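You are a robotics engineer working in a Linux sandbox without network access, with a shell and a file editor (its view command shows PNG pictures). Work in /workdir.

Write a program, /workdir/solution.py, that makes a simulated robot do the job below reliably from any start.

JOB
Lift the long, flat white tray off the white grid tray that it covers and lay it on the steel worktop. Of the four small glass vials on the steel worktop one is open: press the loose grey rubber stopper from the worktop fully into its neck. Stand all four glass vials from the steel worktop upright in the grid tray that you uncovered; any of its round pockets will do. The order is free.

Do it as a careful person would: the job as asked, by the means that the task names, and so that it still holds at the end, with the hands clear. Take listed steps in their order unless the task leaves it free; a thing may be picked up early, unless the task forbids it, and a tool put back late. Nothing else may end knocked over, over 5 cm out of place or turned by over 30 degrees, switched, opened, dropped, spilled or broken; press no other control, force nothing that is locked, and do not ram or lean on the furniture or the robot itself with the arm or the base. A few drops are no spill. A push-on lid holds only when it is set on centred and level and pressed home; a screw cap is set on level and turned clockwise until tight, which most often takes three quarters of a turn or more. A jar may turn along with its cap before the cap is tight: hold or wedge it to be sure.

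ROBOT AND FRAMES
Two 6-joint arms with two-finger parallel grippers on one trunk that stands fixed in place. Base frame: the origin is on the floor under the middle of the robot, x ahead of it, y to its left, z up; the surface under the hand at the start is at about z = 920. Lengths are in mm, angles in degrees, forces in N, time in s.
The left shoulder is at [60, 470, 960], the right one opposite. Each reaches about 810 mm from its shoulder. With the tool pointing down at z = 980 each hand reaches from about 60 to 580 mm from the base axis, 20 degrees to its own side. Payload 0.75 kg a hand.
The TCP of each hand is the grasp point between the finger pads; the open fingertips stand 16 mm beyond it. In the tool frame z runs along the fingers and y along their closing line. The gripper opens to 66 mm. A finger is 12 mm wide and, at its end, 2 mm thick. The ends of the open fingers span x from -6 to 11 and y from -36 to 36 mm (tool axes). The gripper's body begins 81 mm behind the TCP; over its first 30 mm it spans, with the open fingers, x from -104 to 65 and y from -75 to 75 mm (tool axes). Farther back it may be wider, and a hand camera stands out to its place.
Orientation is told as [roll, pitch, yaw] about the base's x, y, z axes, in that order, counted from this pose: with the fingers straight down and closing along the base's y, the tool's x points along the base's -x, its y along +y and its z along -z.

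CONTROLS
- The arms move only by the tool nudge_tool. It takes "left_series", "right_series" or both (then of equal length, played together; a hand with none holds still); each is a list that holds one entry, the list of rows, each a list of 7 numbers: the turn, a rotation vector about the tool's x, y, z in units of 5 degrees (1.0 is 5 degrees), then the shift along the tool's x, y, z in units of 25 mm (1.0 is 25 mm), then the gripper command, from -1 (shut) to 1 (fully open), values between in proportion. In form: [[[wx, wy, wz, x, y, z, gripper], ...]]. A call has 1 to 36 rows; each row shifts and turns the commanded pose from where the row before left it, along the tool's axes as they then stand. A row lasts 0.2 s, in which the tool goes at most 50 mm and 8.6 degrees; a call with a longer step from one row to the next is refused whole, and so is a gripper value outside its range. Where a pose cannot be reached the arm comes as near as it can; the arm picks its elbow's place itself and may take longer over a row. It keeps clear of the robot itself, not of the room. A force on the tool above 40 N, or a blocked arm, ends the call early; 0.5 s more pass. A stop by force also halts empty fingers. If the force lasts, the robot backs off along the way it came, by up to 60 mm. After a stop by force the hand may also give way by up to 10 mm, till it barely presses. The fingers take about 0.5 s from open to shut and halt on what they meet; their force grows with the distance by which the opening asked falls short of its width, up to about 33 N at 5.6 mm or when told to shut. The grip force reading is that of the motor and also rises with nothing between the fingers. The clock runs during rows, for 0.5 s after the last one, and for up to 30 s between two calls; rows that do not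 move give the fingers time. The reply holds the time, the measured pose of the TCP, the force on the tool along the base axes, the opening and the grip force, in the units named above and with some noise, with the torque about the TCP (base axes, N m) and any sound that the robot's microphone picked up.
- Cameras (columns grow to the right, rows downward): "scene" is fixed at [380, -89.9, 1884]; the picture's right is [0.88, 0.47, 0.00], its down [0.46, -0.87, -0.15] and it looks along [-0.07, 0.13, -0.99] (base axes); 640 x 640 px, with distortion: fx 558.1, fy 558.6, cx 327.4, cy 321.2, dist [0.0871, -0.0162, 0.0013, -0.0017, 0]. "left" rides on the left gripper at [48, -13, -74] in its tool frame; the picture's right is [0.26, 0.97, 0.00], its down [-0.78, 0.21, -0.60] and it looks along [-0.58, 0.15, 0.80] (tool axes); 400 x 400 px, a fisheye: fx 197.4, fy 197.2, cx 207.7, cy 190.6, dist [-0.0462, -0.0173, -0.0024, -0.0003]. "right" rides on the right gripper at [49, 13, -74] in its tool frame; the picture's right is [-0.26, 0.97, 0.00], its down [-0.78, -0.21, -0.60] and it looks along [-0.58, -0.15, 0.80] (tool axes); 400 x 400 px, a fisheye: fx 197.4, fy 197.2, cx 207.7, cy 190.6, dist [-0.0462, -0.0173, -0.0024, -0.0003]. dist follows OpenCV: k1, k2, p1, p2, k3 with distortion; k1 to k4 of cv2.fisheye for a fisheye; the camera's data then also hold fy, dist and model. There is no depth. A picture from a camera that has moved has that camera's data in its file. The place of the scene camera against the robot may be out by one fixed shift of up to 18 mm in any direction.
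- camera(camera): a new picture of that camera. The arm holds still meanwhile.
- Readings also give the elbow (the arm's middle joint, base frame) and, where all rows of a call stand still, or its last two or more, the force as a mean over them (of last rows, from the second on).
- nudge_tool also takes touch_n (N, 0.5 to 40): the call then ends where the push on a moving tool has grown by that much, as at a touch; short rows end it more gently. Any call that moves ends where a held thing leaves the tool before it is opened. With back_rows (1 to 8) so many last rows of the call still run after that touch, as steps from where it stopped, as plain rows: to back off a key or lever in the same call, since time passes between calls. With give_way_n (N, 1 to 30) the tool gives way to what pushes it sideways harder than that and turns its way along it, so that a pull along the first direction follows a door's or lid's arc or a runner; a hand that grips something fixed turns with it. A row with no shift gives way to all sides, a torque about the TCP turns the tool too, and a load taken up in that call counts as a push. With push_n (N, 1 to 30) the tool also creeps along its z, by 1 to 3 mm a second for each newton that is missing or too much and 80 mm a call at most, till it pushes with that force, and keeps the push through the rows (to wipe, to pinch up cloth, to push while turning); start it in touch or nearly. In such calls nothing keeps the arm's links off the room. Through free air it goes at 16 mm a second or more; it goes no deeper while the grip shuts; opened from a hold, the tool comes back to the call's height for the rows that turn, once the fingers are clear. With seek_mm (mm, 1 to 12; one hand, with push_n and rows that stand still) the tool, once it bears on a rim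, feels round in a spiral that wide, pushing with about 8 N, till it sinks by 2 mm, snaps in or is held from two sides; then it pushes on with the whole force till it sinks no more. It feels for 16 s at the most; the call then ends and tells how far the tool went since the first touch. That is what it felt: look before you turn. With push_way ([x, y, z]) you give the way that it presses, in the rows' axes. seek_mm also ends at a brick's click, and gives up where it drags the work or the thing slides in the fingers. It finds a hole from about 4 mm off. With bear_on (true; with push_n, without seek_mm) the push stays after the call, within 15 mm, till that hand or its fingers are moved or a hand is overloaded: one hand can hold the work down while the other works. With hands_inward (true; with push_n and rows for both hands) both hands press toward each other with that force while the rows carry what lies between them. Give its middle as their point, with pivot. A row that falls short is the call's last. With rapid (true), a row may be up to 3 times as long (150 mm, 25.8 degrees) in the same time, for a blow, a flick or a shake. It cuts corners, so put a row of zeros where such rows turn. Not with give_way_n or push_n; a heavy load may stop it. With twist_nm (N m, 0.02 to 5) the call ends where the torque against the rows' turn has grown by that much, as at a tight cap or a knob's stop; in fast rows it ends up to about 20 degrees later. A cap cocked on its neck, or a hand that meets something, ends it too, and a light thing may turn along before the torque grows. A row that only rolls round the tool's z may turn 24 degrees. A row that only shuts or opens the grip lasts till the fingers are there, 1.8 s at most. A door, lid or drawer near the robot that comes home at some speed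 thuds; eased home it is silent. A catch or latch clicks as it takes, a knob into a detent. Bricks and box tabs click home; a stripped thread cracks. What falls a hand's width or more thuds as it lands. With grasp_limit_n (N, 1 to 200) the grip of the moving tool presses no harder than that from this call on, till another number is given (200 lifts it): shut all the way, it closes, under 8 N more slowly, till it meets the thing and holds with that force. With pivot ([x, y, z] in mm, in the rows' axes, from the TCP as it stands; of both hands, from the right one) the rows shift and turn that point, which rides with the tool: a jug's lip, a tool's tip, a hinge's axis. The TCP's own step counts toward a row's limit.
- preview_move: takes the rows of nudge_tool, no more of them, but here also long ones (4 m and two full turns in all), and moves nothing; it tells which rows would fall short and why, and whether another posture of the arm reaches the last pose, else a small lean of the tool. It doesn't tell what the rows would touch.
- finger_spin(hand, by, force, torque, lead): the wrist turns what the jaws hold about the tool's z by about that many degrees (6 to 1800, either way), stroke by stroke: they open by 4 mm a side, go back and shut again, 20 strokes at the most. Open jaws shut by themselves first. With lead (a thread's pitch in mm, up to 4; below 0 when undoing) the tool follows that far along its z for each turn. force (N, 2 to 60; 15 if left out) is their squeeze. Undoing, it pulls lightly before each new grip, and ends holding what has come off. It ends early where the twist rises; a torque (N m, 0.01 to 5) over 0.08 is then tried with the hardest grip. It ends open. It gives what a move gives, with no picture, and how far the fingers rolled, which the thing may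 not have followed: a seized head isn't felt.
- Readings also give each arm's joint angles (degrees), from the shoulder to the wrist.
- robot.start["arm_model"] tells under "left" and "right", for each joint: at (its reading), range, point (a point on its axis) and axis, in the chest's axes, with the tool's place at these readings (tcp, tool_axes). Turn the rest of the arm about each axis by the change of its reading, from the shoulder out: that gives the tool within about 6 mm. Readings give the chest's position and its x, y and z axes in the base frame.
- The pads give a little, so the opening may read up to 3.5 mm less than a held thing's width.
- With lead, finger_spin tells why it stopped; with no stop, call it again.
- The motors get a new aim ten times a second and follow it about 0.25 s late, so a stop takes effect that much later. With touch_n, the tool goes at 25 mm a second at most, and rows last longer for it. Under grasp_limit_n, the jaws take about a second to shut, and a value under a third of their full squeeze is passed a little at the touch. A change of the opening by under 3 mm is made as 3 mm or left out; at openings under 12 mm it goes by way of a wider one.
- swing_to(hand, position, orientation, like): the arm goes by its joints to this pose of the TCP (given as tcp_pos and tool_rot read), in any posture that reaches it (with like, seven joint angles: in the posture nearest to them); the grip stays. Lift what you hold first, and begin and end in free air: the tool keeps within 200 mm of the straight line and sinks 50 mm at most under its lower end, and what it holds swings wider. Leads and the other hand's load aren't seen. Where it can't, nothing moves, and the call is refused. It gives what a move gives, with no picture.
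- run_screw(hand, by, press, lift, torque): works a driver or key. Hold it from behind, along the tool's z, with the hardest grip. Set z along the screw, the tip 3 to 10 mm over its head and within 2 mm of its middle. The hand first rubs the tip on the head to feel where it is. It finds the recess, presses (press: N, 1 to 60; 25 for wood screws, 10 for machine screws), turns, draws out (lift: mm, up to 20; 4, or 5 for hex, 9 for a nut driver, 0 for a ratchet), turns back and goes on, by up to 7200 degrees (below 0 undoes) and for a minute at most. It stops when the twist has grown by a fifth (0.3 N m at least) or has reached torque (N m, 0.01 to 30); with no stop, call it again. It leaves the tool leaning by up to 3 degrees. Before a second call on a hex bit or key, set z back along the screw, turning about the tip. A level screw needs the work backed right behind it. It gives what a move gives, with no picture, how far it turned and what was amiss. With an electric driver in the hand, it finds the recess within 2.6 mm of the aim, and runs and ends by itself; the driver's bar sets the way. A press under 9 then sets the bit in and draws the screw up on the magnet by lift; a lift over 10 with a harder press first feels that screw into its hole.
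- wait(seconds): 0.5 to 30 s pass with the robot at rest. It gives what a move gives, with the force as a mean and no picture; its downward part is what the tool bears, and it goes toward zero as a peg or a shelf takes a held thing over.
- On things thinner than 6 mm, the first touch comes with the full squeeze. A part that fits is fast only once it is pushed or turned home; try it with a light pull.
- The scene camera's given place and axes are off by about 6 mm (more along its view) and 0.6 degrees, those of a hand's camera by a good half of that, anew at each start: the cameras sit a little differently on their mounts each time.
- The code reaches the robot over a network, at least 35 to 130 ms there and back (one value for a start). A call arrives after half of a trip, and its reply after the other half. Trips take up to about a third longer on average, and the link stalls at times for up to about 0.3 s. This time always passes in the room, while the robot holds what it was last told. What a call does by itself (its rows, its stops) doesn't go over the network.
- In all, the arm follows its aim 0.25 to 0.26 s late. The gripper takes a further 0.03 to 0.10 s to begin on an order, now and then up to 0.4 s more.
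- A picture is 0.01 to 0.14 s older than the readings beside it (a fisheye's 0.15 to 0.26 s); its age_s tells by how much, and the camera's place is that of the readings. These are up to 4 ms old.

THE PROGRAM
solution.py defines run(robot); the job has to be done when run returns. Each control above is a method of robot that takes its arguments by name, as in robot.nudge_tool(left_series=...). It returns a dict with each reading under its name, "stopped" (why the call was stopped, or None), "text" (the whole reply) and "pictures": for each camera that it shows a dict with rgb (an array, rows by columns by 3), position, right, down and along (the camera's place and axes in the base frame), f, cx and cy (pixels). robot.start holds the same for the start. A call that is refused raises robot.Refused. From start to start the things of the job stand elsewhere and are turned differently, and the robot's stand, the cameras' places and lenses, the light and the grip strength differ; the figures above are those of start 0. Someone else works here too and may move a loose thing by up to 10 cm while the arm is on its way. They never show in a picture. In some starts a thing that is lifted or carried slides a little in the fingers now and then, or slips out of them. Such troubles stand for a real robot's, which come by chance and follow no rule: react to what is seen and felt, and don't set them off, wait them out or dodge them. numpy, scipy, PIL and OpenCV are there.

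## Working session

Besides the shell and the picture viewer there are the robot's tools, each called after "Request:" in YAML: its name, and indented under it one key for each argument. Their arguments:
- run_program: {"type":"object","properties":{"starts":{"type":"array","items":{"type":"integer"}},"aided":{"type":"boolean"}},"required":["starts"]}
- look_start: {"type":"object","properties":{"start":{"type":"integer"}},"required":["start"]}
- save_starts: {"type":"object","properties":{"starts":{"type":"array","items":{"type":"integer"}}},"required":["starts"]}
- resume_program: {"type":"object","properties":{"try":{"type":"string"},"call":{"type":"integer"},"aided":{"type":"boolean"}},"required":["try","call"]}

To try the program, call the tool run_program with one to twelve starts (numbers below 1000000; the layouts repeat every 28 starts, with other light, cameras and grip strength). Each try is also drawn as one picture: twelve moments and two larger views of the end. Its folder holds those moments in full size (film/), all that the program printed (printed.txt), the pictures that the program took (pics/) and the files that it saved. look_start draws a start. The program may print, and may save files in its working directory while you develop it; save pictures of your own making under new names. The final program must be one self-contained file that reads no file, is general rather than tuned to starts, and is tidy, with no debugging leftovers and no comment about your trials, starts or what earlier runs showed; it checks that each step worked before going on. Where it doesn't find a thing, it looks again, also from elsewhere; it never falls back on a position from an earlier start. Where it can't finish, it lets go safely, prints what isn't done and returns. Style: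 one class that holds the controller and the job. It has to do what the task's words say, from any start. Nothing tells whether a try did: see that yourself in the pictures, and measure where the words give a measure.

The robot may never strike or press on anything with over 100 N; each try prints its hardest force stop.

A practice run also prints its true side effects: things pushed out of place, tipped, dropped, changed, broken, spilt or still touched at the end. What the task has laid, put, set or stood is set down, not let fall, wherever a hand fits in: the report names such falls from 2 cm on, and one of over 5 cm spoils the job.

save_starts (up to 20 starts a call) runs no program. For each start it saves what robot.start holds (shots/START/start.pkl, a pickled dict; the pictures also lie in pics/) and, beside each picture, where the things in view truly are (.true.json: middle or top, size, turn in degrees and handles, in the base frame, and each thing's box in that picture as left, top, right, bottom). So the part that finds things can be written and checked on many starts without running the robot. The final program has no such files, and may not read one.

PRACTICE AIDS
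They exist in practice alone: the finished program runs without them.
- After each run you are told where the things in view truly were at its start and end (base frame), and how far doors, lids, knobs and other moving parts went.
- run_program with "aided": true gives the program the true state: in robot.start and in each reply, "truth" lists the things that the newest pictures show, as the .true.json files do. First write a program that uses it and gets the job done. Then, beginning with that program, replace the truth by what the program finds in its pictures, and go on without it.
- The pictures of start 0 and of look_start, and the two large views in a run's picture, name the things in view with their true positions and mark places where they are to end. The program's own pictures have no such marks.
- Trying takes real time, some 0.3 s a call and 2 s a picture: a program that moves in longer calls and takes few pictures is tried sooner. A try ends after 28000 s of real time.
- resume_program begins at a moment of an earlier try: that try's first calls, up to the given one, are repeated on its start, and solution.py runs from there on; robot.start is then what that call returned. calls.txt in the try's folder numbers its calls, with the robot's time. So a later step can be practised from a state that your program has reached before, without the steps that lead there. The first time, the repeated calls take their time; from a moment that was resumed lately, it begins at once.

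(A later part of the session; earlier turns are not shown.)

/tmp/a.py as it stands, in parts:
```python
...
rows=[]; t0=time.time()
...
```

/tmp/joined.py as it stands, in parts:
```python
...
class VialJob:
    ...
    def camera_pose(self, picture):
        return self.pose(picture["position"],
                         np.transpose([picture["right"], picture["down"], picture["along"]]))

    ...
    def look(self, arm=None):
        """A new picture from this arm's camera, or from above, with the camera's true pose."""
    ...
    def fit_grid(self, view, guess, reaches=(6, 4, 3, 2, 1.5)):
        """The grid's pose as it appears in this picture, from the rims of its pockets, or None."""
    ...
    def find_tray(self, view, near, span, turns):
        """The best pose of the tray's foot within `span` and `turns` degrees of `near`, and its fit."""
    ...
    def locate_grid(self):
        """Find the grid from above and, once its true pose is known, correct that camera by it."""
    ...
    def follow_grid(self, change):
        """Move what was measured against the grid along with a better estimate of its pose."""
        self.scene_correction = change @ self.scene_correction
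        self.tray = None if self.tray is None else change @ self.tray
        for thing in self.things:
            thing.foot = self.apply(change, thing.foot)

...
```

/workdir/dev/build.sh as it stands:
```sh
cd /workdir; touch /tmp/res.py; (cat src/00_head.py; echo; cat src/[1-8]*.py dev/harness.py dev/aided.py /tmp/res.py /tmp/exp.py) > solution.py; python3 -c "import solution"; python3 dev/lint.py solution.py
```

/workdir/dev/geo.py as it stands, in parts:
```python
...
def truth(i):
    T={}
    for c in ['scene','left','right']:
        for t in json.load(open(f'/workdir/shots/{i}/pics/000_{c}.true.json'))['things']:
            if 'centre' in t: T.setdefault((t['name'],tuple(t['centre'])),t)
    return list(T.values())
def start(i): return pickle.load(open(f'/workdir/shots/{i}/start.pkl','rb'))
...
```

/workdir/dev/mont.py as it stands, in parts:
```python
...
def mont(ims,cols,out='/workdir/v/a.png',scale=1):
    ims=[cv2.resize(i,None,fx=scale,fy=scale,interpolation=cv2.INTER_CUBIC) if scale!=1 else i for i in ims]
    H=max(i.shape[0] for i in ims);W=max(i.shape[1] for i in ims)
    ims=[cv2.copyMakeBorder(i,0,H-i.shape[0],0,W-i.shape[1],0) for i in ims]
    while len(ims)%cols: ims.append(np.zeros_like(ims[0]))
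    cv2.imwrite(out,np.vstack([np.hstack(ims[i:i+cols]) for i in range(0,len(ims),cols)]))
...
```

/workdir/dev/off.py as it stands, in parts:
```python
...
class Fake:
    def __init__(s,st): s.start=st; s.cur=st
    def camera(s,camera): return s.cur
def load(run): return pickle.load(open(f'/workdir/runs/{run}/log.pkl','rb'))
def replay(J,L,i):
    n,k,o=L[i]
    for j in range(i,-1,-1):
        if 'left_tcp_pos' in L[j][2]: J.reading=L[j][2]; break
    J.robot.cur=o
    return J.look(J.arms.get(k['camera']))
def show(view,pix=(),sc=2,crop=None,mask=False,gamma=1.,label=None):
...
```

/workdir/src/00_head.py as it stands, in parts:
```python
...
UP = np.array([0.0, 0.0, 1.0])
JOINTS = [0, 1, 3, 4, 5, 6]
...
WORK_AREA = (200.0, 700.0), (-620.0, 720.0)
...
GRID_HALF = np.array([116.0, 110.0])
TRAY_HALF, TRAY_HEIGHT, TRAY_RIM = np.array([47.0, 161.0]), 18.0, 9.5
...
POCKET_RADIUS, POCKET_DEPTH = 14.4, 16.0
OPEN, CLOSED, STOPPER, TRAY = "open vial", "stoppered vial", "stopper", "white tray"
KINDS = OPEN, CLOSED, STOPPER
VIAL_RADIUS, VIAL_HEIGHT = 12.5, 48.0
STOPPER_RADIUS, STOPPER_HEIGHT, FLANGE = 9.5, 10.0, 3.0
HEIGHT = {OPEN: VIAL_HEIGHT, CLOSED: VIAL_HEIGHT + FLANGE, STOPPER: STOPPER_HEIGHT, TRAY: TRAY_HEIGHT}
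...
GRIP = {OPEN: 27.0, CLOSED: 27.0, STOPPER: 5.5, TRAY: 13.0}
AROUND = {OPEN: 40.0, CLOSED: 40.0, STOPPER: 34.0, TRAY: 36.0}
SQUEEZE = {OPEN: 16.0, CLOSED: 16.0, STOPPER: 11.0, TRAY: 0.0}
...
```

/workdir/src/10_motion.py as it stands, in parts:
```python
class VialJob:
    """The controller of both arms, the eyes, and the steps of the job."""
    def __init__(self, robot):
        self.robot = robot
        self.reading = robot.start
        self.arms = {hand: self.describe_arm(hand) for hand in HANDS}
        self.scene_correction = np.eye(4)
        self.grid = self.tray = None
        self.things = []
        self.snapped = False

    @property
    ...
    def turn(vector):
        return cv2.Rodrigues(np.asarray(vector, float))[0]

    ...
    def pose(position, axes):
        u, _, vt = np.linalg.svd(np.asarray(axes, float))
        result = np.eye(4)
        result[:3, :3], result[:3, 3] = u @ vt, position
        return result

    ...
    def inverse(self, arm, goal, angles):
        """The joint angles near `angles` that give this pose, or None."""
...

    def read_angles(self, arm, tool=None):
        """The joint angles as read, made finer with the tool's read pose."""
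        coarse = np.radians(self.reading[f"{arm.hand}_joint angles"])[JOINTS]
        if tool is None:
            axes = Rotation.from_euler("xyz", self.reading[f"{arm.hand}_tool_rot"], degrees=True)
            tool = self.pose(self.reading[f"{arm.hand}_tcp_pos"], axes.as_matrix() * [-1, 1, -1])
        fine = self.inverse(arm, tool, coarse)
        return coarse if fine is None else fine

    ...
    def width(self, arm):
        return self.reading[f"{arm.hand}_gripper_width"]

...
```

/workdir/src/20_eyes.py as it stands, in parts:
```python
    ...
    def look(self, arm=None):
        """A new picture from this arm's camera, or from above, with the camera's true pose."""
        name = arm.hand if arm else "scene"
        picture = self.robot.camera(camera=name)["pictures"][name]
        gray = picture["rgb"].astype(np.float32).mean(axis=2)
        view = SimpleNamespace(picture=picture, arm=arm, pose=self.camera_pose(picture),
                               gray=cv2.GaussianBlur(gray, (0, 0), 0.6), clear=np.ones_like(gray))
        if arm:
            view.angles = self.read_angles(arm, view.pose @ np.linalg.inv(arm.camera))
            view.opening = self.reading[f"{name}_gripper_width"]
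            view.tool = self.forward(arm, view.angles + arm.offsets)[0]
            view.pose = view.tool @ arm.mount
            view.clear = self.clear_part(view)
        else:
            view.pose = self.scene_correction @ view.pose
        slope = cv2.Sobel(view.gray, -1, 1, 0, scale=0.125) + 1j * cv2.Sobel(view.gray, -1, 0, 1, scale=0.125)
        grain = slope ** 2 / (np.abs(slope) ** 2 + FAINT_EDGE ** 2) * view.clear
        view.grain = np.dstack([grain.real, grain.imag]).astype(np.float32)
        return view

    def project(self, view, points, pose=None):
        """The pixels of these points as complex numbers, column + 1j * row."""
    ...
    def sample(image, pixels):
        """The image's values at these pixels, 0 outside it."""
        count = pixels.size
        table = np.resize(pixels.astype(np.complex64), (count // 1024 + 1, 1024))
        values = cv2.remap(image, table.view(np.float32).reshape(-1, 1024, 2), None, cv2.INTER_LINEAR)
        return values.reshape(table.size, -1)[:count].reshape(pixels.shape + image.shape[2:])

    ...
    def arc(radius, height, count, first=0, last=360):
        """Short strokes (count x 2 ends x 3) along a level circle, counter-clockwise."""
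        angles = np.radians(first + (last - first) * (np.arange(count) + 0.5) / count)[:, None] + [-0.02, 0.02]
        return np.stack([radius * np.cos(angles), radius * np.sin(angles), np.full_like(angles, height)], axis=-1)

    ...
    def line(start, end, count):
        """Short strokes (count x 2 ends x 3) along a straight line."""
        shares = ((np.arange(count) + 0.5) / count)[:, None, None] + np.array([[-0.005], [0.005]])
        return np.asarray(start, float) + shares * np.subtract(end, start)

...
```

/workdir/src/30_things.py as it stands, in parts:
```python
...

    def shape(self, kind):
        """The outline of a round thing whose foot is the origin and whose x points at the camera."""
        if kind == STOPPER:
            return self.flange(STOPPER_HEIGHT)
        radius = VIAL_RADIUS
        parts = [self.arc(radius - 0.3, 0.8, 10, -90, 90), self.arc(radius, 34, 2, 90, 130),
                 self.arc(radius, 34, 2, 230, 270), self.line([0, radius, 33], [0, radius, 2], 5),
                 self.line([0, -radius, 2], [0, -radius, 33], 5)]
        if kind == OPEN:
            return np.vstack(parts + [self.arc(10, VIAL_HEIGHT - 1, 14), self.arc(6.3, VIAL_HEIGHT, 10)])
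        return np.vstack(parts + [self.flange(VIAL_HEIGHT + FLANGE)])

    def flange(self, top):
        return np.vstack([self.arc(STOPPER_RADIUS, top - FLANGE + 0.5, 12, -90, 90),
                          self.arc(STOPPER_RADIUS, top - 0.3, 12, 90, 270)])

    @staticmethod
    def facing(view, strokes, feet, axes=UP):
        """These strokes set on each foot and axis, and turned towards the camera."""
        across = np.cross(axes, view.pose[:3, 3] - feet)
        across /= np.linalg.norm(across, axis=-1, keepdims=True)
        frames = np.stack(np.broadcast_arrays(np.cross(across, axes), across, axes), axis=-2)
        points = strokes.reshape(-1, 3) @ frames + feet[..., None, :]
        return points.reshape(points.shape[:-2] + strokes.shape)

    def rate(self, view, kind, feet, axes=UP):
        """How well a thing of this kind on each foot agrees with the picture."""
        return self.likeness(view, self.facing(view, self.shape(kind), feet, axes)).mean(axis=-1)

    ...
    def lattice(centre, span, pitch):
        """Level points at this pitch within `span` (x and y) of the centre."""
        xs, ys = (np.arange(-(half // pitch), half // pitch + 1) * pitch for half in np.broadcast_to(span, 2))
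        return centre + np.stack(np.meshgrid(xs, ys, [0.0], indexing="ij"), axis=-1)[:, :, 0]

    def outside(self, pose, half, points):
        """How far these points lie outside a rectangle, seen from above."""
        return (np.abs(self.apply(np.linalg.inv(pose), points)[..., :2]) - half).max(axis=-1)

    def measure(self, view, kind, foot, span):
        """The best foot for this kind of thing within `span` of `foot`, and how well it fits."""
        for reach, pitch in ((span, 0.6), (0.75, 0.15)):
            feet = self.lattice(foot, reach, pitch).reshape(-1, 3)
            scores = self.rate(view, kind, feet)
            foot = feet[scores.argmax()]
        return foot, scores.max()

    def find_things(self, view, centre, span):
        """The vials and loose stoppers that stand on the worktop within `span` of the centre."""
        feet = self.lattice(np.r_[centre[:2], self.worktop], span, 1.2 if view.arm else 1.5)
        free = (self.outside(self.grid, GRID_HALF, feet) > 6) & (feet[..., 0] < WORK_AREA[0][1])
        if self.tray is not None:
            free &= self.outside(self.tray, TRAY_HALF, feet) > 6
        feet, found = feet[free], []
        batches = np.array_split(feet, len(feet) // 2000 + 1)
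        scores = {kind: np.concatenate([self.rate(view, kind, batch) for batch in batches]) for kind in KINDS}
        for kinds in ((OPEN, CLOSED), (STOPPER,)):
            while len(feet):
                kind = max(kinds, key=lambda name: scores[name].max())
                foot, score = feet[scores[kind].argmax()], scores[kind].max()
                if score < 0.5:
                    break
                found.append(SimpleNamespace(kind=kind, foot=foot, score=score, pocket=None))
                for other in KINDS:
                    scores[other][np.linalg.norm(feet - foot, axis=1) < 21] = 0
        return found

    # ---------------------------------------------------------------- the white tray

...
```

View /workdir/start0/pics/000_scene.png

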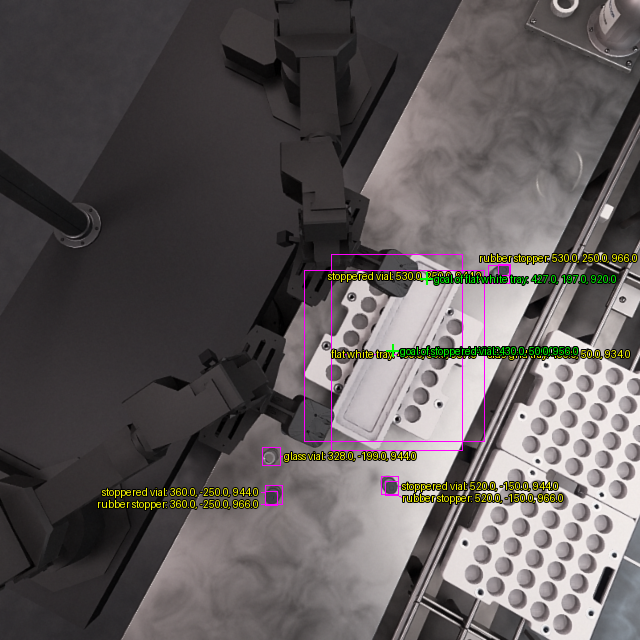

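```bash
cd /workdir && ls -la /tmp/*.pkl /tmp/*.py | head -50; cat dev/mont.py; cat dev/story.py dev/slides.py
```

```text
-rw-r--r-- 1 agent agent      2432 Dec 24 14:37 /tmp/a.py
-rw-r--r-- 1 agent agent       746 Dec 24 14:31 /tmp/exp.py
-rw-r--r-- 1 agent agent       341 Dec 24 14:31 /tmp/exp_job.py
-rw-r--r-- 1 agent agent  37317607 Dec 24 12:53 /tmp/fit6.pkl
-rw-r--r-- 1 agent agent     58216 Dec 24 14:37 /tmp/joined.py
-rw-r--r-- 1 agent agent       743 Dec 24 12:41 /tmp/lay.py
-rw-r--r-- 1 agent agent      3194 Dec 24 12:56 /tmp/mounts.pkl
-rw-r--r-- 1 agent agent 212922437 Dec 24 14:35 /tmp/pocket.pkl
-rw-r--r-- 1 agent agent      6684 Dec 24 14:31 /tmp/res.py
-rw-r--r-- 1 agent agent    637445 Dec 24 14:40 /tmp/rows.pkl
-rw-r--r-- 1 agent agent 817443585 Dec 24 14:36 /tmp/scene.pkl
-rw-r--r-- 1 agent agent       656 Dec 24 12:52 /tmp/t.py
-rw-r--r-- 1 agent agent      2292 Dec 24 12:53 /tmp/t2.py
-rw-r--r-- 1 agent agent      1383 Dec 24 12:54 /tmp/t3.py
-rw-r--r-- 1 agent agent      4017 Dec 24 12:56 /tmp/t4.py
-rw-r--r-- 1 agent agent       387 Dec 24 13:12 /tmp/t5.py
import sys,pickle,cv2,numpy as np
def mont(ims,cols,out='/workdir/v/a.png',scale=1):
    ims=[cv2.resize(i,None,fx=scale,fy=scale,interpolation=cv2.INTER_CUBIC) if scale!=1 else i for i in ims]
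    H=max(i.shape[0] for i in ims);W=max(i.shape[1] for i in ims)
    ims=[cv2.copyMakeBorder(i,0,H-i.shape[0],0,W-i.shape[1],0) for i in ims]
    while len(ims)%cols: ims.append(np.zeros_like(ims[0]))
    cv2.imwrite(out,np.vstack([np.hstack(ims[i:i+cols]) for i in range(0,len(ims),cols)]))
if __name__=='__main__':
    L=pickle.load(open(sys.argv[1]+'/log.pkl','rb'))
    cols=int(sys.argv[2]); sc=float(sys.argv[3]); crop=None
    ims=[]
    for a in sys.argv[4:]:
        if ':' in a: crop=[int(v) for v in a.split(':')]; continue
        for c,p in L[int(a)][2]['pictures'].items():
            im=p['rgb'][:,:,::-1].copy()
            if crop: im=im[crop[1]:crop[3],crop[0]:crop[2]].copy()
            im=cv2.resize(im,None,fx=sc,fy=sc,interpolation=cv2.INTER_CUBIC)
            cv2.putText(im,a,(5,20),0,0.6,(0,255,255),2); ims.append(im)
    mont(ims,cols,'v/a.png')
import sys,pickle,numpy as np
for run in sys.argv[1:]:
    L=pickle.load(open(f'/workdir/runs/{run}/log.pkl','rb')); last={}; print('==',run)
    for i,(n,k,o) in enumerate(L):
        if 'text' in o:
            x=[l for l in o['text'].split('\n') if not l.startswith(('left','right','chest','time'))]
            if n!='camera' and i and (x or o.get('stopped')): print(i,n,x,o.get('stopped'))
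        if n in('camera','start') and 'truth' in o:
            for t in o['truth']:
                if t['name'] in('side grid tray',)+(('flat white tray',) if i<70 else ()):
                    v=(t['centre'],t['yaw'],t.get('tilt'))
                    if last.get(t['name'])!=v: print(i,o.get('by'),t['name'][:9],v); last[t['name']]=v
exec(open('/workdir/dev/off.py').read())
for run in sys.argv[1:]:
    L=load(run); J=VialJob(Fake(L[0][2])); ref=None; out=[]
    for i,(n,k,o) in enumerate(L):
        if n!='camera': J.reading=o if 'left_tcp_pos' in o else J.reading; continue
        if k['camera']=='scene' or o['by'][-1] not in('close_on','ferry','insert','look_at_pocket'): continue
        set_state(J,o['state']); a=J.arms[k['camera']]; w=J.width(a)
        if w>24 or w<13: continue
        tool=J.where(a); tip=J.apply(tool,FINGERTIPS)
        T=[t for t in o['truth'] if 'centre' in t and ('vial' in t['name'] if w>18.3 else t['name']=='rubber stopper')]
        t=min(T,key=lambda t:np.linalg.norm(np.array(t['centre'])-tip))
        lean=np.degrees(np.arctan2(-tool[2,0],-tool[2,2]))
        if o['by'][-1]=='close_on': ref=lean; out.append('\n '+t['name'][:9]+' %.0f'%lean)
        out.append('%s(%.0f,%.0f)'%(o['by'][-1][0],tip[2]-t['centre'][2],t['tilt']-abs(lean-ref)))
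    print(run,' '.join(out))
```

```bash
cd /workdir && cat /tmp/a.py; python3 -c "
import pickle
R=pickle.load(open('/tmp/rows.pkl','rb')); print(len(R)); print(R[0])"
```

```text
exec(open('/workdir/dev/off.py').read())
SC=pickle.load(open('/tmp/scene.pkl','rb')); J=VialJob(Fake(start(0)))
arc=J.arc; L=J.line
rows=[]; t0=time.time()
for n,d in enumerate(SC):
    if d['parked'] and n%3: continue
    v=d['v']; J.grid=d['grid']
    tr=[(k,np.r_[t['centre'][:2],920.]) for t in d['T'] for k in [{'glass vial':OPEN,'stoppered vial':CLOSED,'rubber stopper':STOPPER}.get(t['name'])] if k and t['foot_top_z'][0]<922 and t.get('tilt',0)<5]
    tray=[t for t in d['T'] if 'white' in t['name']][0]; TP=J.pose(tray['centre'],J.turn(np.radians(tray['yaw']+90)*UP))
    feet=J.lattice(np.r_[450,50,920.],(250,670),1.5)
    mag=np.linalg.norm(v.grain,axis=-1); busy=cv2.blur(mag,(15,15))
    ok=(J.outside(J.grid,GRID_HALF,feet)>6)&(J.outside(TP,TRAY_HALF,feet)>6)&(J.sample(busy,J.project(v,feet))>0.12)
    for k in KINDS:
        S=np.zeros(feet.shape[:2],np.float32); S[ok]=np.concatenate([J.rate(v,k,b) for b in np.array_split(feet[ok],30)])
        for f,s in zip(feet[(S==cv2.dilate(S,np.ones((7,7))))&(S>0.38)],S[(S==cv2.dilate(S,np.ones((7,7))))&(S>0.38)]):
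            g=lambda st,im=v.gray:J.sample(im,J.project(v,J.facing(v,st,f).mean(1)))
            h=HEIGHT[k]; ring=arc(30,h/2,24); bg=np.median(g(ring))
            near=min(tr,key=lambda t:np.linalg.norm(t[1]-f)) if tr else (None,f+99); dist=np.linalg.norm(near[1]-f)
            lab='true' if near[0]==k and dist<4 else ('as '+near[0] if dist<45 else 'false')
            if J.sample(v.gray,J.project(v,near[1][None]+20*UP))[0]<50 and dist<45: continue
            if not d['parked'] and lab!='false' and np.mean(g(ring)<0.5*bg)>0.1: continue
            rows.append(dict(k=k,lab=lab,s=s,f=f-J.grid[:3,3],run=d['run'],top=np.percentile(g(arc(8 if k==OPEN else 6,h,12)),50 if k==OPEN else 90)/bg,base=g(arc(11,2,8,-80,80)).mean()/bg,
              halo=np.percentile(g(arc(13,h-1,16)),20)/bg,busy=g(ring,mag).mean(),even=np.percentile(g(ring),25)/np.percentile(g(ring),75),bg=bg/np.median(J.sample(v.gray,J.project(v,J.apply(J.grid,POCKETS+[18,16,0]))))))
pickle.dump(rows,open('/tmp/rows.pkl','wb')); print(time.time()-t0)
for k in KINDS:
    for lab in sorted({r['lab'] for r in rows})[::-1]:
        R=[r for r in rows if r['k']==k and r['lab']==lab]
        if R: print(k[:7],lab[:10].ljust(10),len(R),*[f"{n}{np.percentile([r[n] for r in R],[0,50,100]).round(2)}".replace('[ ','[').replace('  ',' ') for n in ('s','top','base','halo','busy','bg')])
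3200
{'k': 'open vial', 'lab': 'true', 's': np.float32(0.6839138), 'f': array([-101.5, -249. ,  -28. ]), 'run': 's0', 'top': np.float32(1.2496927), 'base': np.float32(0.80821955), 'halo': np.float32(0.8024877), 'busy': np.float32(0.15908577), 'even': np.float32(0.82298934), 'bg': np.float32(0.51124495)}
```

```bash
cd /workdir && python3 - <<'E'
import re
p='src/30_things.py'; s=open(p).read()
a=s.index('    def shape(self, kind)'); b=s.index('    def flange(')
s=s[:a]+'''    def shape(self, kind):
        """The outline of a round thing whose foot is the origin and whose x points at the camera."""
        def body(bottom):
            return [self.line([0, side * VIAL_RADIUS, 33], [0, side * VIAL_RADIUS, bottom], round((33 - bottom) / 6))
                    for side in (-1, 1)] + [self.arc(VIAL_RADIUS, 34, 2, first, first + 40) for first in (90, 230)]

        if kind == STOPPER:
            return self.flange(STOPPER_HEIGHT)
        if kind == NECK:
            return np.vstack([self.line([0, side * 12.3, 22], [0, side * 12.3, 34], 3) for side in (-1, 1)]
                             + [self.arc(12.2, 32, 2, first, first + 30) for first in (90, 240)]
                             + [self.arc(8, 45, 10, -90, 90), self.arc(6.5, 38, 8, 120, 240),
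                                self.arc(10, VIAL_HEIGHT, 6, 120, 240)])
        parts = body(2) + [self.arc(VIAL_RADIUS - 0.3, 0.8, 10, -90, 90)]
        if kind == OPEN:
            return np.vstack(parts + [self.arc(10, VIAL_HEIGHT - 1, 14), self.arc(6.3, VIAL_HEIGHT, 10)])
        return np.vstack(parts + [self.flange(HEIGHT[CLOSED])])

'''+s[b:]
a=s.index('    def find_things('); b=s.index('    # ---------------------------------------------------------------- the white tray')
s=s[:a]+'''    def shades(self, view, image, foot, *arc):
        """The image's values along an arc round the axis of a thing that stands on this foot."""
        return self.sample(image, self.project(view, self.facing(view, self.arc(*arc), foot).mean(axis=1)))

    def doubt(self, view, kind, foot):
        """How much the shades of a thing, against those around it, speak against its kind."""
        top = HEIGHT[kind]
        gray = view.gray / (np.median(self.shades(view, view.gray, foot, 30, top / 2, 24)) + 1)
        doubts = [self.shades(view, view.edges, foot, 30, top / 2, 24).mean() - 0.33]
        if kind == OPEN:
            doubts.append(0.8 - np.median(self.shades(view, gray, foot, 8, top, 12)))
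        else:
            doubts.append(np.percentile(self.shades(view, gray, foot, 6, top, 12), 90) - 0.65)
        if kind == STOPPER:
            doubts.append(0.7 - np.percentile(self.shades(view, gray, foot, 13, top - 1, 16), 20))
        else:
            doubts.append(self.shades(view, gray, foot, 11, 2, 8, -80, 80).mean() - 0.82)
        return 2 * np.clip(doubts, 0, None).sum()

    def candidates(self, view, centre, span):
        """What may be a vial or a stopper on the worktop within `span` of the centre, best first."""
        pitch, found = 1.2 if view.arm else 2.0, []
        feet = self.lattice(np.r_[centre[:2], self.worktop], span, pitch)
        free = (self.outside(self.grid, GRID_HALF, feet) > 6) & (self.outside(self.tray, TRAY_HALF, feet) > 6)
        free &= self.sample(cv2.blur(view.edges, (15, 15)), self.project(view, feet)) > (0 if view.arm else 0.12)
        batches = np.array_split(feet[free], free.sum() // 2000 + 1)
        for kind in KINDS:
            scores = np.zeros(free.shape)
            scores[free] = np.concatenate([self.rate(view, kind, batch) for batch in batches])
            for foot in feet[(scores == ndimage.maximum_filter(scores, 7)) & (scores > 0.35)]:
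                foot, score = self.measure(view, kind, foot, pitch)
                score -= self.doubt(view, kind, foot)
                score -= 0.15 * sum(np.linalg.norm(foot - place) < 6 for place in self.bare_places)
                if score > 0.42:
                    found.append(SimpleNamespace(kind=kind, foot=foot, score=score, pocket=None))
        return sorted(found, key=lambda thing: -thing.score - 0.3 * (thing.kind != STOPPER))

    def find_things(self, view, centre, span):
        """Add to the known things the best candidates for those that are missing."""
        def footprint(thing):
            return self.project(view, thing.foot + np.outer([0, 0.5, 1], HEIGHT[thing.kind] * UP))

        for new in self.candidates(view, centre, span):
            size = np.abs(np.diff(self.project(view, new.foot + np.outer([0, 1], [18, 0, 0]))))
            apart = all(np.linalg.norm(new.foot - old.foot) > 20
                        and np.abs(footprint(new)[:, None] - footprint(old)).min() > size * (not view.arm)
                        for old in self.things)
            if apart and self.missing(new.kind):
                self.things.append(new)

    def missing(self, kind):
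        """How many things of this kind there are besides the known ones."""
        known = sum(thing.kind == kind for thing in self.things)
        return (AT_END if self.stoppered else AT_START)[kind] - known

'''+s[b:]
open(p,'w').write(s)
p='src/00_head.py'; s=open(p).read()
s=s.replace('''OPEN, CLOSED, STOPPER, TRAY = "open vial", "stoppered vial", "stopper", "white tray"
KINDS = OPEN, CLOSED, STOPPER
''','''OPEN, CLOSED, STOPPER, TRAY, NECK = "open vial", "stoppered vial", "stopper", "white tray", "open vial's neck"
KINDS = OPEN, CLOSED, STOPPER
AT_START, AT_END = {OPEN: 1, CLOSED: 3, STOPPER: 1}, {OPEN: 0, CLOSED: 4, STOPPER: 0}
''').replace('STOPPER: 34.0, TRAY: 36.0','STOPPER: 34.0, TRAY: 26.0')
open(p,'w').write(s)
p='src/10_motion.py'; s=open(p).read()
s=s.replace('''        self.things = []
        self.snapped = False
''','''        self.things, self.bare_places = [], []
        self.stoppered = None
        self.snapped = False
''')
s=s.replace('''    def read_angles(self, arm, tool=None):
        """The joint angles as read, made finer with the tool's read pose."""
        coarse = np.radians(self.reading[f"{arm.hand}_joint angles"])[JOINTS]
        if tool is None:
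            axes = Rotation.from_euler("xyz", self.reading[f"{arm.hand}_tool_rot"], degrees=True)
            tool = self.pose(self.reading[f"{arm.hand}_tcp_pos"], axes.as_matrix() * [-1, 1, -1])
        fine = self.inverse(arm, tool, coarse)
''','''    def read_angles(self, arm):
        """The joint angles as read, made finer with the tool's read pose."""
        coarse = np.radians(self.reading[f"{arm.hand}_joint angles"])[JOINTS]
        axes = Rotation.from_euler("xyz", self.reading[f"{arm.hand}_tool_rot"], degrees=True).as_matrix()
        fine = self.inverse(arm, self.pose(self.reading[f"{arm.hand}_tcp_pos"], axes * [-1, 1, -1]), coarse)
''')
open(p,'w').write(s)
p='src/20_eyes.py'; s=open(p).read()
s=s.replace('''        picture = self.robot.camera(camera=name)["pictures"][name]
''','''        if arm:
            self.reading = self.robot.wait(seconds=0.5)
        picture = self.robot.camera(camera=name)["pictures"][name]
''').replace('''            view.angles = self.read_angles(arm, view.pose @ np.linalg.inv(arm.camera))
            view.opening = self.reading[f"{name}_gripper_width"]
''','''            view.angles, view.opening = self.read_angles(arm), self.width(arm)
''').replace('''        view.grain = np.dstack([grain.real, grain.imag]).astype(np.float32)
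''','''        view.grain = np.dstack([grain.real, grain.imag]).astype(np.float32)
        view.edges = np.linalg.norm(view.grain, axis=-1)
''')
open(p,'w').write(s)
p='dev/off.py'; s=open(p).read()
s=s.replace('''    def camera(s,camera): return s.cur
''','''    def camera(s,camera): return s.cur
    def wait(s,seconds): return s.rd
''').replace("J.robot.cur=o\n","J.robot.cur=o; J.robot.rd=J.reading\n")
open(p,'w').write(s)
E
cat > dev/t_find.py <<'E'
exec(open('/workdir/dev/off.py').read())
SC=pickle.load(open('/tmp/scene.pkl','rb')); J=VialJob(Fake(start(0))); t0=time.time(); N=0; lo={k:[] for k in KINDS}; hi={k:[] for k in KINDS}
step=int(sys.argv[1]) if len(sys.argv)>1 else 1
for n,d in enumerate(SC):
    if d['parked'] and n%step: continue
    N+=1
    v=d['v']; J.grid=d['grid']; v.edges=np.linalg.norm(v.grain,axis=-1)
    al=[(k,np.r_[t['centre'][:2],920.],t) for t in d['T'] for k in [{'glass vial':OPEN,'stoppered vial':CLOSED,'rubber stopper':STOPPER}.get(t['name'])] if k]
    tr=[(k,f) for k,f,t in al if t['foot_top_z'][0]<922 and t.get('tilt',0)<5]
    tray=[t for t in d['T'] if 'white' in t['name']][0]; J.tray=J.pose(tray['centre'],J.turn(np.radians(tray['yaw']+90)*UP))
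    J.things=[]; J.missing=lambda k:1
    J.find_things(v,np.mean(WORK_AREA,axis=1),np.ptp(WORK_AREA,axis=1)/2)
    msg=[]
    for k,f in tr:
        m=[t for t in J.things if t.kind==k and np.linalg.norm(t.foot-f)<6]
        if m: lo[k].append(m[0].score); m[0].ok=True
        elif d['parked'] or np.percentile(J.shades(v,v.gray,f,30,20,24),15)>55: msg.append(f'MISS {k} {f[:2]}')
    for t in J.things:
        if not hasattr(t,'ok'):
            hi[t.kind].append(t.score)
            if t.score>0.55: msg.append(f'false {t.kind} {(t.foot)[:2].round()} {t.score:.2f}')
    if msg: print(d['run'],d['i'],msg)
print((time.time()-t0)/N)
for k in KINDS: print(k,len(lo[k]),np.percentile(lo[k],[0,5,50]),'false',len(hi[k]),np.sort(hi[k])[::-1][:6])
E
python3 dev/t_find.py 2
```

```text
s6 0 ['MISS stopper [ 330. -150.]']
s27 0 ['false stopper [197. -43.] 0.56']
014_start3 5 ['false stopper [ 390. -225.] 0.61']
014_start3 76 ['false stopper [ 390. -226.] 0.61']
014_start3 143 ['false stopper [ 390. -226.] 0.63']
022_start14 315 ['false stopper [454. -95.] 0.56']
2.2763814321204796
open vial 44 [ 0.46  0.63  0.72] false 0 []
stoppered vial 166 [ 0.69  0.76  0.85] false 2 [ 0.48  0.43]
stopper 57 [ 0.48  0.83  0.91] false 10 [ 0.63  0.61  0.61  0.56  0.56  0.53]
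```

Request:
save_starts:
  starts: [100,101,102,103,104,105,106,107,108,109,110,111,112,113,114,115,116,117,118,119]

```text
shots/100: start.pkl, pics/000_scene.true.json, pics/000_right.true.json, pics/000_left.true.json
shots/101: start.pkl, pics/000_scene.true.json, pics/000_right.true.json, pics/000_left.true.json
shots/102: start.pkl, pics/000_scene.true.json, pics/000_right.true.json, pics/000_left.true.json
shots/103: start.pkl, pics/000_scene.true.json, pics/000_right.true.json, pics/000_left.true.json
shots/104: start.pkl, pics/000_scene.true.json, pics/000_right.true.json, pics/000_left.true.json
shots/105: start.pkl, pics/000_scene.true.json, pics/000_right.true.json, pics/000_left.true.json
shots/106: start.pkl, pics/000_scene.true.json, pics/000_right.true.json, pics/000_left.true.json
shots/107: start.pkl, pics/000_scene.true.json, pics/000_right.true.json, pics/000_left.true.json
shots/108: start.pkl, pics/000_scene.true.json, pics/000_right.true.json, pics/000_left.true.json
shots/109: start.pkl, pics/000_scene.true.json, pics/000_right.true.json, pics/000_left.true.json
shots/110: start.pkl, pics/000_scene.true.json, pics/000_right.true.json, pics/000_left.true.json
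shots/111: start.pkl, pics/000_scene.true.json, pics/000_right.true.json, pics/000_left.true.json
shots/112: start.pkl, pics/000_scene.true.json, pics/000_right.true.json, pics/000_left.true.json
shots/113: start.pkl, pics/000_scene.true.json, pics/000_right.true.json, pics/000_left.true.json
shots/114: start.pkl, pics/000_scene.true.json, pics/000_right.true.json, pics/000_left.true.json
shots/115: start.pkl, pics/000_scene.true.json, pics/000_right.true.json, pics/000_left.true.json
shots/116: start.pkl, pics/000_scene.true.json, pics/000_right.true.json, pics/000_left.true.json
shots/117: start.pkl, pics/000_scene.true.json, pics/000_right.true.json, pics/000_left.true.json
shots/118: start.pkl, pics/000_scene.true.json, pics/000_right.true.json, pics/000_left.true.json
shots/119: start.pkl, pics/000_scene.true.json, pics/000_right.true.json, pics/000_left.true.json
```

Request:
save_starts:
  starts: [120,121,122,123,124,125,126,127,128,129,130,131,132,133,134,135,136,137,138,139]

```text
shots/120: start.pkl, pics/000_scene.true.json, pics/000_right.true.json, pics/000_left.true.json
shots/121: start.pkl, pics/000_scene.true.json, pics/000_right.true.json, pics/000_left.true.json
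shots/122: start.pkl, pics/000_scene.true.json, pics/000_right.true.json, pics/000_left.true.json
shots/123: start.pkl, pics/000_scene.true.json, pics/000_right.true.json, pics/000_left.true.json
shots/124: start.pkl, pics/000_scene.true.json, pics/000_right.true.json, pics/000_left.true.json
shots/125: start.pkl, pics/000_scene.true.json, pics/000_right.true.json, pics/000_left.true.json
shots/126: start.pkl, pics/000_scene.true.json, pics/000_right.true.json, pics/000_left.true.json
shots/127: start.pkl, pics/000_scene.true.json, pics/000_right.true.json, pics/000_left.true.json
shots/128: start.pkl, pics/000_scene.true.json, pics/000_right.true.json, pics/000_left.true.json
shots/129: start.pkl, pics/000_scene.true.json, pics/000_right.true.json, pics/000_left.true.json
shots/130: start.pkl, pics/000_scene.true.json, pics/000_right.true.json, pics/000_left.true.json
shots/131: start.pkl, pics/000_scene.true.json, pics/000_right.true.json, pics/000_left.true.json
shots/132: start.pkl, pics/000_scene.true.json, pics/000_right.true.json, pics/000_left.true.json
shots/133: start.pkl, pics/000_scene.true.json, pics/000_right.true.json, pics/000_left.true.json
shots/134: start.pkl, pics/000_scene.true.json, pics/000_right.true.json, pics/000_left.true.json
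shots/135: start.pkl, pics/000_scene.true.json, pics/000_right.true.json, pics/000_left.true.json
shots/136: start.pkl, pics/000_scene.true.json, pics/000_right.true.json, pics/000_left.true.json
shots/137: start.pkl, pics/000_scene.true.json, pics/000_right.true.json, pics/000_left.true.json
shots/138: start.pkl, pics/000_scene.true.json, pics/000_right.true.json, pics/000_left.true.json
shots/139: start.pkl, pics/000_scene.true.json, pics/000_right.true.json, pics/000_left.true.json
```

```bash
cd /workdir && cat > dev/t_shots.py <<'E'
exec(open('/workdir/dev/off.py').read())
lo={k:[] for k in KINDS}; hi={k:[] for k in KINDS}; ims=[]
for i in range(int(sys.argv[1]),int(sys.argv[2])):
    st=start(i); J=VialJob(Fake(st)); T=[t for t in truth(i) if 'centre' in t]
    G=np.array([t for t in T if 'grid' in t['name']][0]['centre'])+[0,0,14]
    try: v=J.locate_grid()
    except Setback as e: print(i,e); continue
    err=J.grid[:3,3]-G; J.follow_grid(J.pose(-err,np.eye(3))); J.grid[:3,3]=G; v=J.look(); J.fit_grid(v,J.grid,(1.5,))
    J.tray,sc=J.find_tray(v,J.grid,120,15)
    tray=[t for t in T if 'white' in t['name']][0]
    msg=[]
    if np.linalg.norm(J.tray[:2,3]-tray['centre'][:2])>2.5 or sc<0.5 or np.abs(err).max()>14: msg.append(f"tray {J.tray[:2,3]-tray['centre'][:2]} {sc:.2f} grid {err} pockets {(v.pockets>.5).sum()}")
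    tr=[(k,np.r_[t['centre'][:2],920.]) for t in T for k in [{'glass vial':OPEN,'stoppered vial':CLOSED,'rubber stopper':STOPPER}.get(t['name'])] if k and t['foot_top_z'][0]<922]
    J.missing=lambda k:1
    J.find_things(v,np.mean(WORK_AREA,axis=1),np.ptp(WORK_AREA,axis=1)/2)
    for k,f in tr:
        m=[t for t in J.things if t.kind==k and np.linalg.norm(t.foot-f)<6]
        if m: lo[k].append(m[0].score); m[0].ok=True
        if not m or m[0].score<0.6:
            p=J.project(v,f+20*UP); ims.append(show(v,sc=3,crop=(p.real-25,p.imag-25,p.real+25,p.imag+25),label=f'{i} {k[:9]} {m[0].score if m else 0:.2f}'))
    for t in J.things:
        if not hasattr(t,'ok'):
            hi[t.kind].append(t.score)
            if t.score>0.55: msg.append(f'false {t.kind} {(t.foot)[:2].round()} {t.score:.2f}')
    if msg: print(i,msg)
for k in KINDS: print(k,len(lo[k]),np.percentile(lo[k],[0,5,50]),'false',len(hi[k]),np.sort(hi[k])[::-1][:6])
mont(ims,8)
E
sleep 20; python3 dev/t_shots.py 100 140
```

```text
103 ['false stoppered vial [ 391. -195.] 0.66']
104 ['false stopper [ 391. -228.] 0.62']
105 ['false stoppered vial [ 336. -144.] 0.63']
106 ['tray [ 0.  0.] 0.84 grid [ -7.93 -15.49   0.  ] pockets 12', 'false stopper [ 384. -226.] 0.57']
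108 ['tray [ 0.  -0.8] 0.70 grid [  5.5  -22.47   0.  ] pockets 10']
111 ['tray [ 0.  0.] 0.69 grid [19.24 -4.07  0.  ] pockets 11']
114 ['false stopper [ 384. -228.] 0.60']
117 ['false stopper [ 361. -267.] 0.84']
118 ['false stopper [ 385. -227.] 0.57']
120 ['tray [ 0.  0.] 0.81 grid [17.45 -3.8   0.  ] pockets 12']
124 ['false stopper [ 387. -229.] 0.57']
127 ['tray [ 0.  0.] 0.80 grid [  5.2   18.98   0.  ] pockets 12']
128 ['tray [ 0.  -0.8] 0.77 grid [ 28.07   0.23   0.  ] pockets 12']
130 ['tray [ 0.  0.] 0.79 grid [-17.03  -0.14   0.  ] pockets 12']
131 ['tray [ 0.  0.] 0.84 grid [-1.83 16.27  0.  ] pockets 12']
132 ['tray [ 0.  -0.8] 0.79 grid [  3.71 -14.56   0.  ] pockets 12']
134 ['tray [ 0.  0.] 0.83 grid [ -8.15 -15.84   0.  ] pockets 12']
136 ['tray [ 0.  -0.8] 0.79 grid [-14.56   3.2    0.  ] pockets 12']
137 ['tray [ 0.  0.] 0.86 grid [ 15.11 -11.25   0.  ] pockets 12']
138 ['false stopper [ 367. -229.] 0.59']
139 ['tray [ 0.  0.] 0.68 grid [19.68 -2.    0.  ] pockets 12']
open vial 40 [ 0.62  0.64  0.72] false 0 []
stoppered vial 117 [ 0.52  0.74  0.86] false 4 [ 0.66  0.63  0.44  0.43]
stopper 34 [ 0.64  0.77  0.88] false 16 [ 0.84  0.62  0.6   0.59  0.57  0.57]
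```

View /workdir/v/a.png

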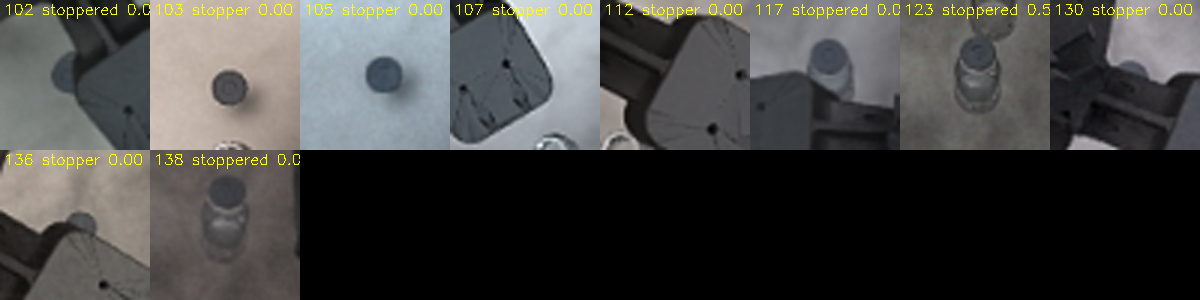

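```bash
cd /workdir && cat > dev/ds_shots.py <<'E'
exec(open('/workdir/dev/off.py').read())
out=[]
for i in [*range(28),*range(100,140)]:
    st=start(i); J=VialJob(Fake(st)); T=[t for t in truth(i) if 'centre' in t]
    G=np.array([t for t in T if 'grid' in t['name']][0]['centre'])+[0,0,14]
    v=J.locate_grid(); M=J.pose(G,np.eye(3)); J.follow_grid(M@np.linalg.inv(J.grid)); 
    out.append(dict(run=f's{i}',pic=v.picture,corr=J.scene_correction,grid=M,T=T,parked=False))
for d in pickle.load(open('/tmp/scene.pkl','rb')):
    if d['parked']: out.append(dict(run=d['run']+':%d'%d['i'],pic=d['v'].picture,corr=d['v'].pose@np.linalg.inv(J.camera_pose(d['v'].picture)),grid=d['grid'],T=d['T'],parked=True))
pickle.dump(out,open('/tmp/scenes.pkl','wb'))
E
python3 dev/ds_shots.py; cat >> dev/off.py <<'E'
NAMES={'glass vial':OPEN,'stoppered vial':CLOSED,'rubber stopper':STOPPER}
def scenes(sel=lambda d:True):
    J=VialJob(Fake(start(0)))
    for d in pickle.load(open('/tmp/scenes.pkl','rb')):
        if not sel(d): continue
        J.robot.cur={'pictures':{'scene':d['pic']}}; J.scene_correction=d['corr']; J.grid=d['grid']
        tray=[t for t in d['T'] if 'white' in t['name']][0]; J.tray=J.pose(np.array(tray['centre'])-9*UP,J.turn(np.radians(tray['yaw']+90)*UP))
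        d['tr']=[(NAMES[t['name']],np.r_[t['centre'][:2],920.]) for t in d['T'] if t['name'] in NAMES and t['foot_top_z'][0]<922 and t.get('tilt',0)<5]
        yield d,J,J.look()
E
cat > /tmp/a.py <<'E'
exec(open('/workdir/dev/off.py').read())
for d,J,v in scenes(lambda d:d['run'] in('s103','s105','s123','s138','s6')):
    for k,f in d['tr']:
        o=[]
        for kk in KINDS:
            if kk==k: ff,s=J.measure(v,kk,f,3)
            else:
                c=v.pose[:3,3]; top=f+HEIGHT[k]*UP; ff=top+(c-top)*(HEIGHT[kk]-HEIGHT[k])/(c-top)[2]-HEIGHT[kk]*UP; ff,s=J.measure(v,kk,ff,3)
            o.append('%s %.2f-%.2f'%(kk[:9],s,J.doubt(v,kk,ff)))
        print(d['run'],k.ljust(15),o,np.median(J.shades(v,v.gray,f,30,20,24)).round(), (J.shades(v,v.gray,f,11,2,8,-80,80).mean()/np.median(J.shades(v,v.gray,f,30,20,24))).round(2),(np.percentile(J.shades(v,v.gray,f,6,HEIGHT[k],12),90)/np.median(J.shades(v,v.gray,f,30,20,24))).round(2))
E
python3 /tmp/a.py
```

```text
s6 open vial       ['open vial 0.79-0.00', 'stoppered 0.83-1.08', 'stopper 0.80-1.04'] 130.0 0.76 1.18
s6 stoppered vial  ['open vial 0.78-0.64', 'stoppered 0.89-0.00', 'stopper 0.79-0.06'] 205.0 0.63 0.46
s6 stoppered vial  ['open vial 0.77-0.65', 'stoppered 0.89-0.00', 'stopper 0.79-0.12'] 196.0 0.58 0.48
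s6 stoppered vial  ['open vial 0.73-0.43', 'stoppered 0.85-0.00', 'stopper 0.78-0.00'] 144.0 0.66 0.57
s6 stopper         ['open vial 0.07-0.49', 'stoppered 0.10-0.29', 'stopper 0.18-0.67'] 136.0 0.59 0.69
s103 open vial       ['open vial 0.66-0.00', 'stoppered 0.71-0.73', 'stopper 0.66-0.85'] 168.0 0.58 1.02
s103 stoppered vial  ['open vial 0.73-0.59', 'stoppered 0.86-0.00', 'stopper 0.77-0.00'] 178.0 0.67 0.53
s103 stoppered vial  ['open vial 0.72-0.59', 'stoppered 0.83-0.00', 'stopper 0.68-0.16'] 181.0 0.63 0.52
s103 stoppered vial  ['open vial 0.75-0.74', 'stoppered 0.88-0.00', 'stopper 0.81-0.13'] 206.0 0.47 0.43
s103 stopper         ['open vial 0.57-0.52', 'stoppered 0.67-0.02', 'stopper 0.90-0.00'] 178.0 0.72 0.46
s105 open vial       ['open vial 0.71-0.00', 'stoppered 0.74-0.78', 'stopper 0.57-0.83'] 174.0 0.57 1.06
s105 stoppered vial  ['open vial 0.74-0.55', 'stoppered 0.87-0.00', 'stopper 0.82-0.00'] 170.0 0.72 0.52
s105 stoppered vial  ['open vial 0.72-0.60', 'stoppered 0.82-0.00', 'stopper 0.63-0.26'] 180.0 0.64 0.51
s105 stoppered vial  ['open vial 0.76-0.60', 'stoppered 0.89-0.00', 'stopper 0.80-0.08'] 168.0 0.59 0.49
s105 stopper         ['open vial 0.64-0.52', 'stoppered 0.70-0.08', 'stopper 0.88-0.00'] 171.0 0.74 0.48
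s123 open vial       ['open vial 0.68-0.00', 'stoppered 0.69-2.07', 'stopper 0.83-1.70'] 96.0 0.77 1.55
s123 stoppered vial  ['open vial 0.78-0.83', 'stoppered 0.88-0.00', 'stopper 0.78-0.13'] 233.0 0.53 0.4
s123 stoppered vial  ['open vial 0.72-0.48', 'stoppered 0.88-0.00', 'stopper 0.86-0.00'] 135.0 0.64 0.56
s123 stoppered vial  ['open vial 0.58-0.16', 'stoppered 0.70-0.18', 'stopper 0.63-0.18'] 93.0 0.82 0.76
s123 stopper         ['open vial 0.40-0.49', 'stoppered 0.52-0.38', 'stopper 0.86-0.03'] 106.0 0.88 0.68
s138 open vial       ['open vial 0.71-0.09', 'stoppered 0.73-2.01', 'stopper 0.90-1.92'] 97.0 0.88 1.43
s138 stoppered vial  ['open vial 0.79-0.83', 'stoppered 0.91-0.00', 'stopper 0.83-0.02'] 234.0 0.55 0.4
s138 stoppered vial  ['open vial 0.69-0.17', 'stoppered 0.84-0.10', 'stopper 0.83-0.18'] 116.0 0.75 0.7
s138 stoppered vial  ['open vial 0.46-0.16', 'stoppered 0.63-0.27', 'stopper 0.81-0.22'] 84.0 0.91 0.79
s138 stopper         ['open vial 0.28-0.66', 'stoppered 0.41-0.51', 'stopper 0.76-0.12'] 98.0 0.87 0.75
```

```bash
cd /workdir && cat > /tmp/a.py <<'E'
exec(open('/workdir/dev/off.py').read())
def regrain(v,mode):
    slope = cv2.Sobel(v.gray, -1, 1, 0, scale=0.125) + 1j * cv2.Sobel(v.gray, -1, 0, 1, scale=0.125)
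    loc=cv2.GaussianBlur(v.gray,(0,0),8)
    f={0:4.,1:np.maximum(2,loc/40),2:np.maximum(1.5,loc/55),3:2.5}[mode]
    g=slope**2/(np.abs(slope)**2+f**2); v.grain=np.dstack([g.real,g.imag]).astype(np.float32); v.edges=np.linalg.norm(v.grain,axis=-1)
rows=[]
for n,(d,J,v) in enumerate(scenes()):
    if d['parked'] and n%4: continue
    white=np.percentile(v.gray,98)
    for k,f in d['tr']:
        if not d['parked'] and (np.percentile(J.shades(v,v.gray,f,22,20,24),15)<0.6*np.percentile(J.shades(v,v.gray,f,22,20,24),80) or np.median(J.shades(v,v.gray,f,30,20,24))<60): continue
        r=dict(run=d['run'],k=k,white=white)
        for mode in range(4):
            regrain(v,mode)
            for kk in KINDS:
                c=v.pose[:3,3]; top=f+HEIGHT[k]*UP; ff=top+(c-top)*(HEIGHT[kk]-HEIGHT[k])/(c-top)[2]-HEIGHT[kk]*UP; ff,s=J.measure(v,kk,ff,3)
                r[mode,kk]=s
                if mode==0:
                    r['bg',kk]=np.median(J.shades(v,v.gray,ff,30,HEIGHT[kk]/2,24))
                    r['top',kk]=np.median(J.shades(v,v.gray,ff,8,48,12)) if kk==OPEN else np.percentile(J.shades(v,v.gray,ff,6,HEIGHT[kk],12),90)
                    r['base',kk]=J.shades(v,v.gray,ff,11,2,8,-80,80).mean(); r['halo',kk]=np.percentile(J.shades(v,v.gray,ff,13,9,16),20)
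        if r[0,k]>0.45: rows.append(r)
pickle.dump(rows,open('/tmp/rows.pkl','wb'))
P=lambda x:np.percentile(x,[0,3,50,97,100])
for k in KINDS:
    R=[r for r in rows if r['k']==k]; print(k,len(R))
    for mode in range(4): print('  mode',mode,'own',P([r[mode,k] for r in R]),'closed-stopper',P([r[mode,CLOSED]-r[mode,STOPPER] for r in R]))
    for kk in (OPEN,CLOSED): print('  top as',kk[:5],'/white',P([r['top',kk]/r['white'] for r in R]),'/max',P([r['top',kk]/max(r['bg',kk],.6*r['white']) for r in R]),'/geo',P([r['top',kk]/np.sqrt(r['bg',kk]*r['white']) for r in R]))
E
python3 /tmp/a.py
```

```text
open vial 74
  mode 0 own [ 0.62  0.63  0.72  0.85  0.87] closed-stopper [-0.21 -0.13  0.04  0.19  0.22]
  mode 1 own [ 0.62  0.64  0.74  0.87  0.89] closed-stopper [-0.2  -0.13  0.04  0.19  0.22]
  mode 2 own [ 0.63  0.66  0.76  0.89  0.91] closed-stopper [-0.2  -0.12  0.03  0.18  0.21]
  mode 3 own [ 0.64  0.66  0.75  0.89  0.91] closed-stopper [-0.2  -0.13  0.03  0.17  0.2 ]
  top as open  /white [ 0.52  0.55  0.64  0.71  0.77] /max [ 0.76  0.84  1.01  1.12  1.16] /geo [ 0.66  0.71  0.83  0.91  0.92]
  top as stopp /white [ 0.5   0.56  0.65  0.79  0.82] /max [ 0.83  0.88  1.03  1.29  1.33] /geo [ 0.74  0.75  0.84  1.07  1.07]
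stoppered vial 245
  mode 0 own [ 0.63  0.76  0.86  0.91  0.93] closed-stopper [-0.18 -0.    0.08  0.19  0.25]
  mode 1 own [ 0.72  0.79  0.88  0.92  0.93] closed-stopper [-0.15 -0.01  0.08  0.18  0.24]
  mode 2 own [ 0.74  0.81  0.89  0.93  0.94] closed-stopper [-0.14 -0.01  0.07  0.16  0.23]
  mode 3 own [ 0.73  0.8   0.89  0.93  0.94] closed-stopper [-0.16 -0.01  0.07  0.17  0.23]
  top as open  /white [ 0.28  0.3   0.36  0.43  0.45] /max [ 0.38  0.4   0.51  0.6   0.67] /geo [ 0.36  0.38  0.43  0.49  0.55]
  top as stopp /white [ 0.27  0.29  0.36  0.42  0.44] /max [ 0.39  0.41  0.51  0.59  0.63] /geo [ 0.36  0.38  0.43  0.48  0.52]
stopper 71
  mode 0 own [ 0.73  0.82  0.9   0.94  0.95] closed-stopper [-0.41 -0.4  -0.31 -0.2  -0.18]
  mode 1 own [ 0.79  0.83  0.91  0.96  0.96] closed-stopper [-0.41 -0.41 -0.3  -0.19 -0.17]
  mode 2 own [ 0.8   0.84  0.92  0.97  0.97] closed-stopper [-0.42 -0.42 -0.26 -0.16 -0.12]
  mode 3 own [ 0.78  0.85  0.92  0.96  0.97] closed-stopper [-0.42 -0.42 -0.26 -0.15 -0.11]
  top as open  /white [ 0.3   0.31  0.38  0.48  0.5 ] /max [ 0.48  0.5   0.57  0.64  0.64] /geo [ 0.41  0.43  0.47  0.52  0.54]
  top as stopp /white [ 0.27  0.28  0.34  0.38  0.4 ] /max [ 0.41  0.43  0.51  0.58  0.59] /geo [ 0.36  0.38  0.42  0.46  0.46]
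```

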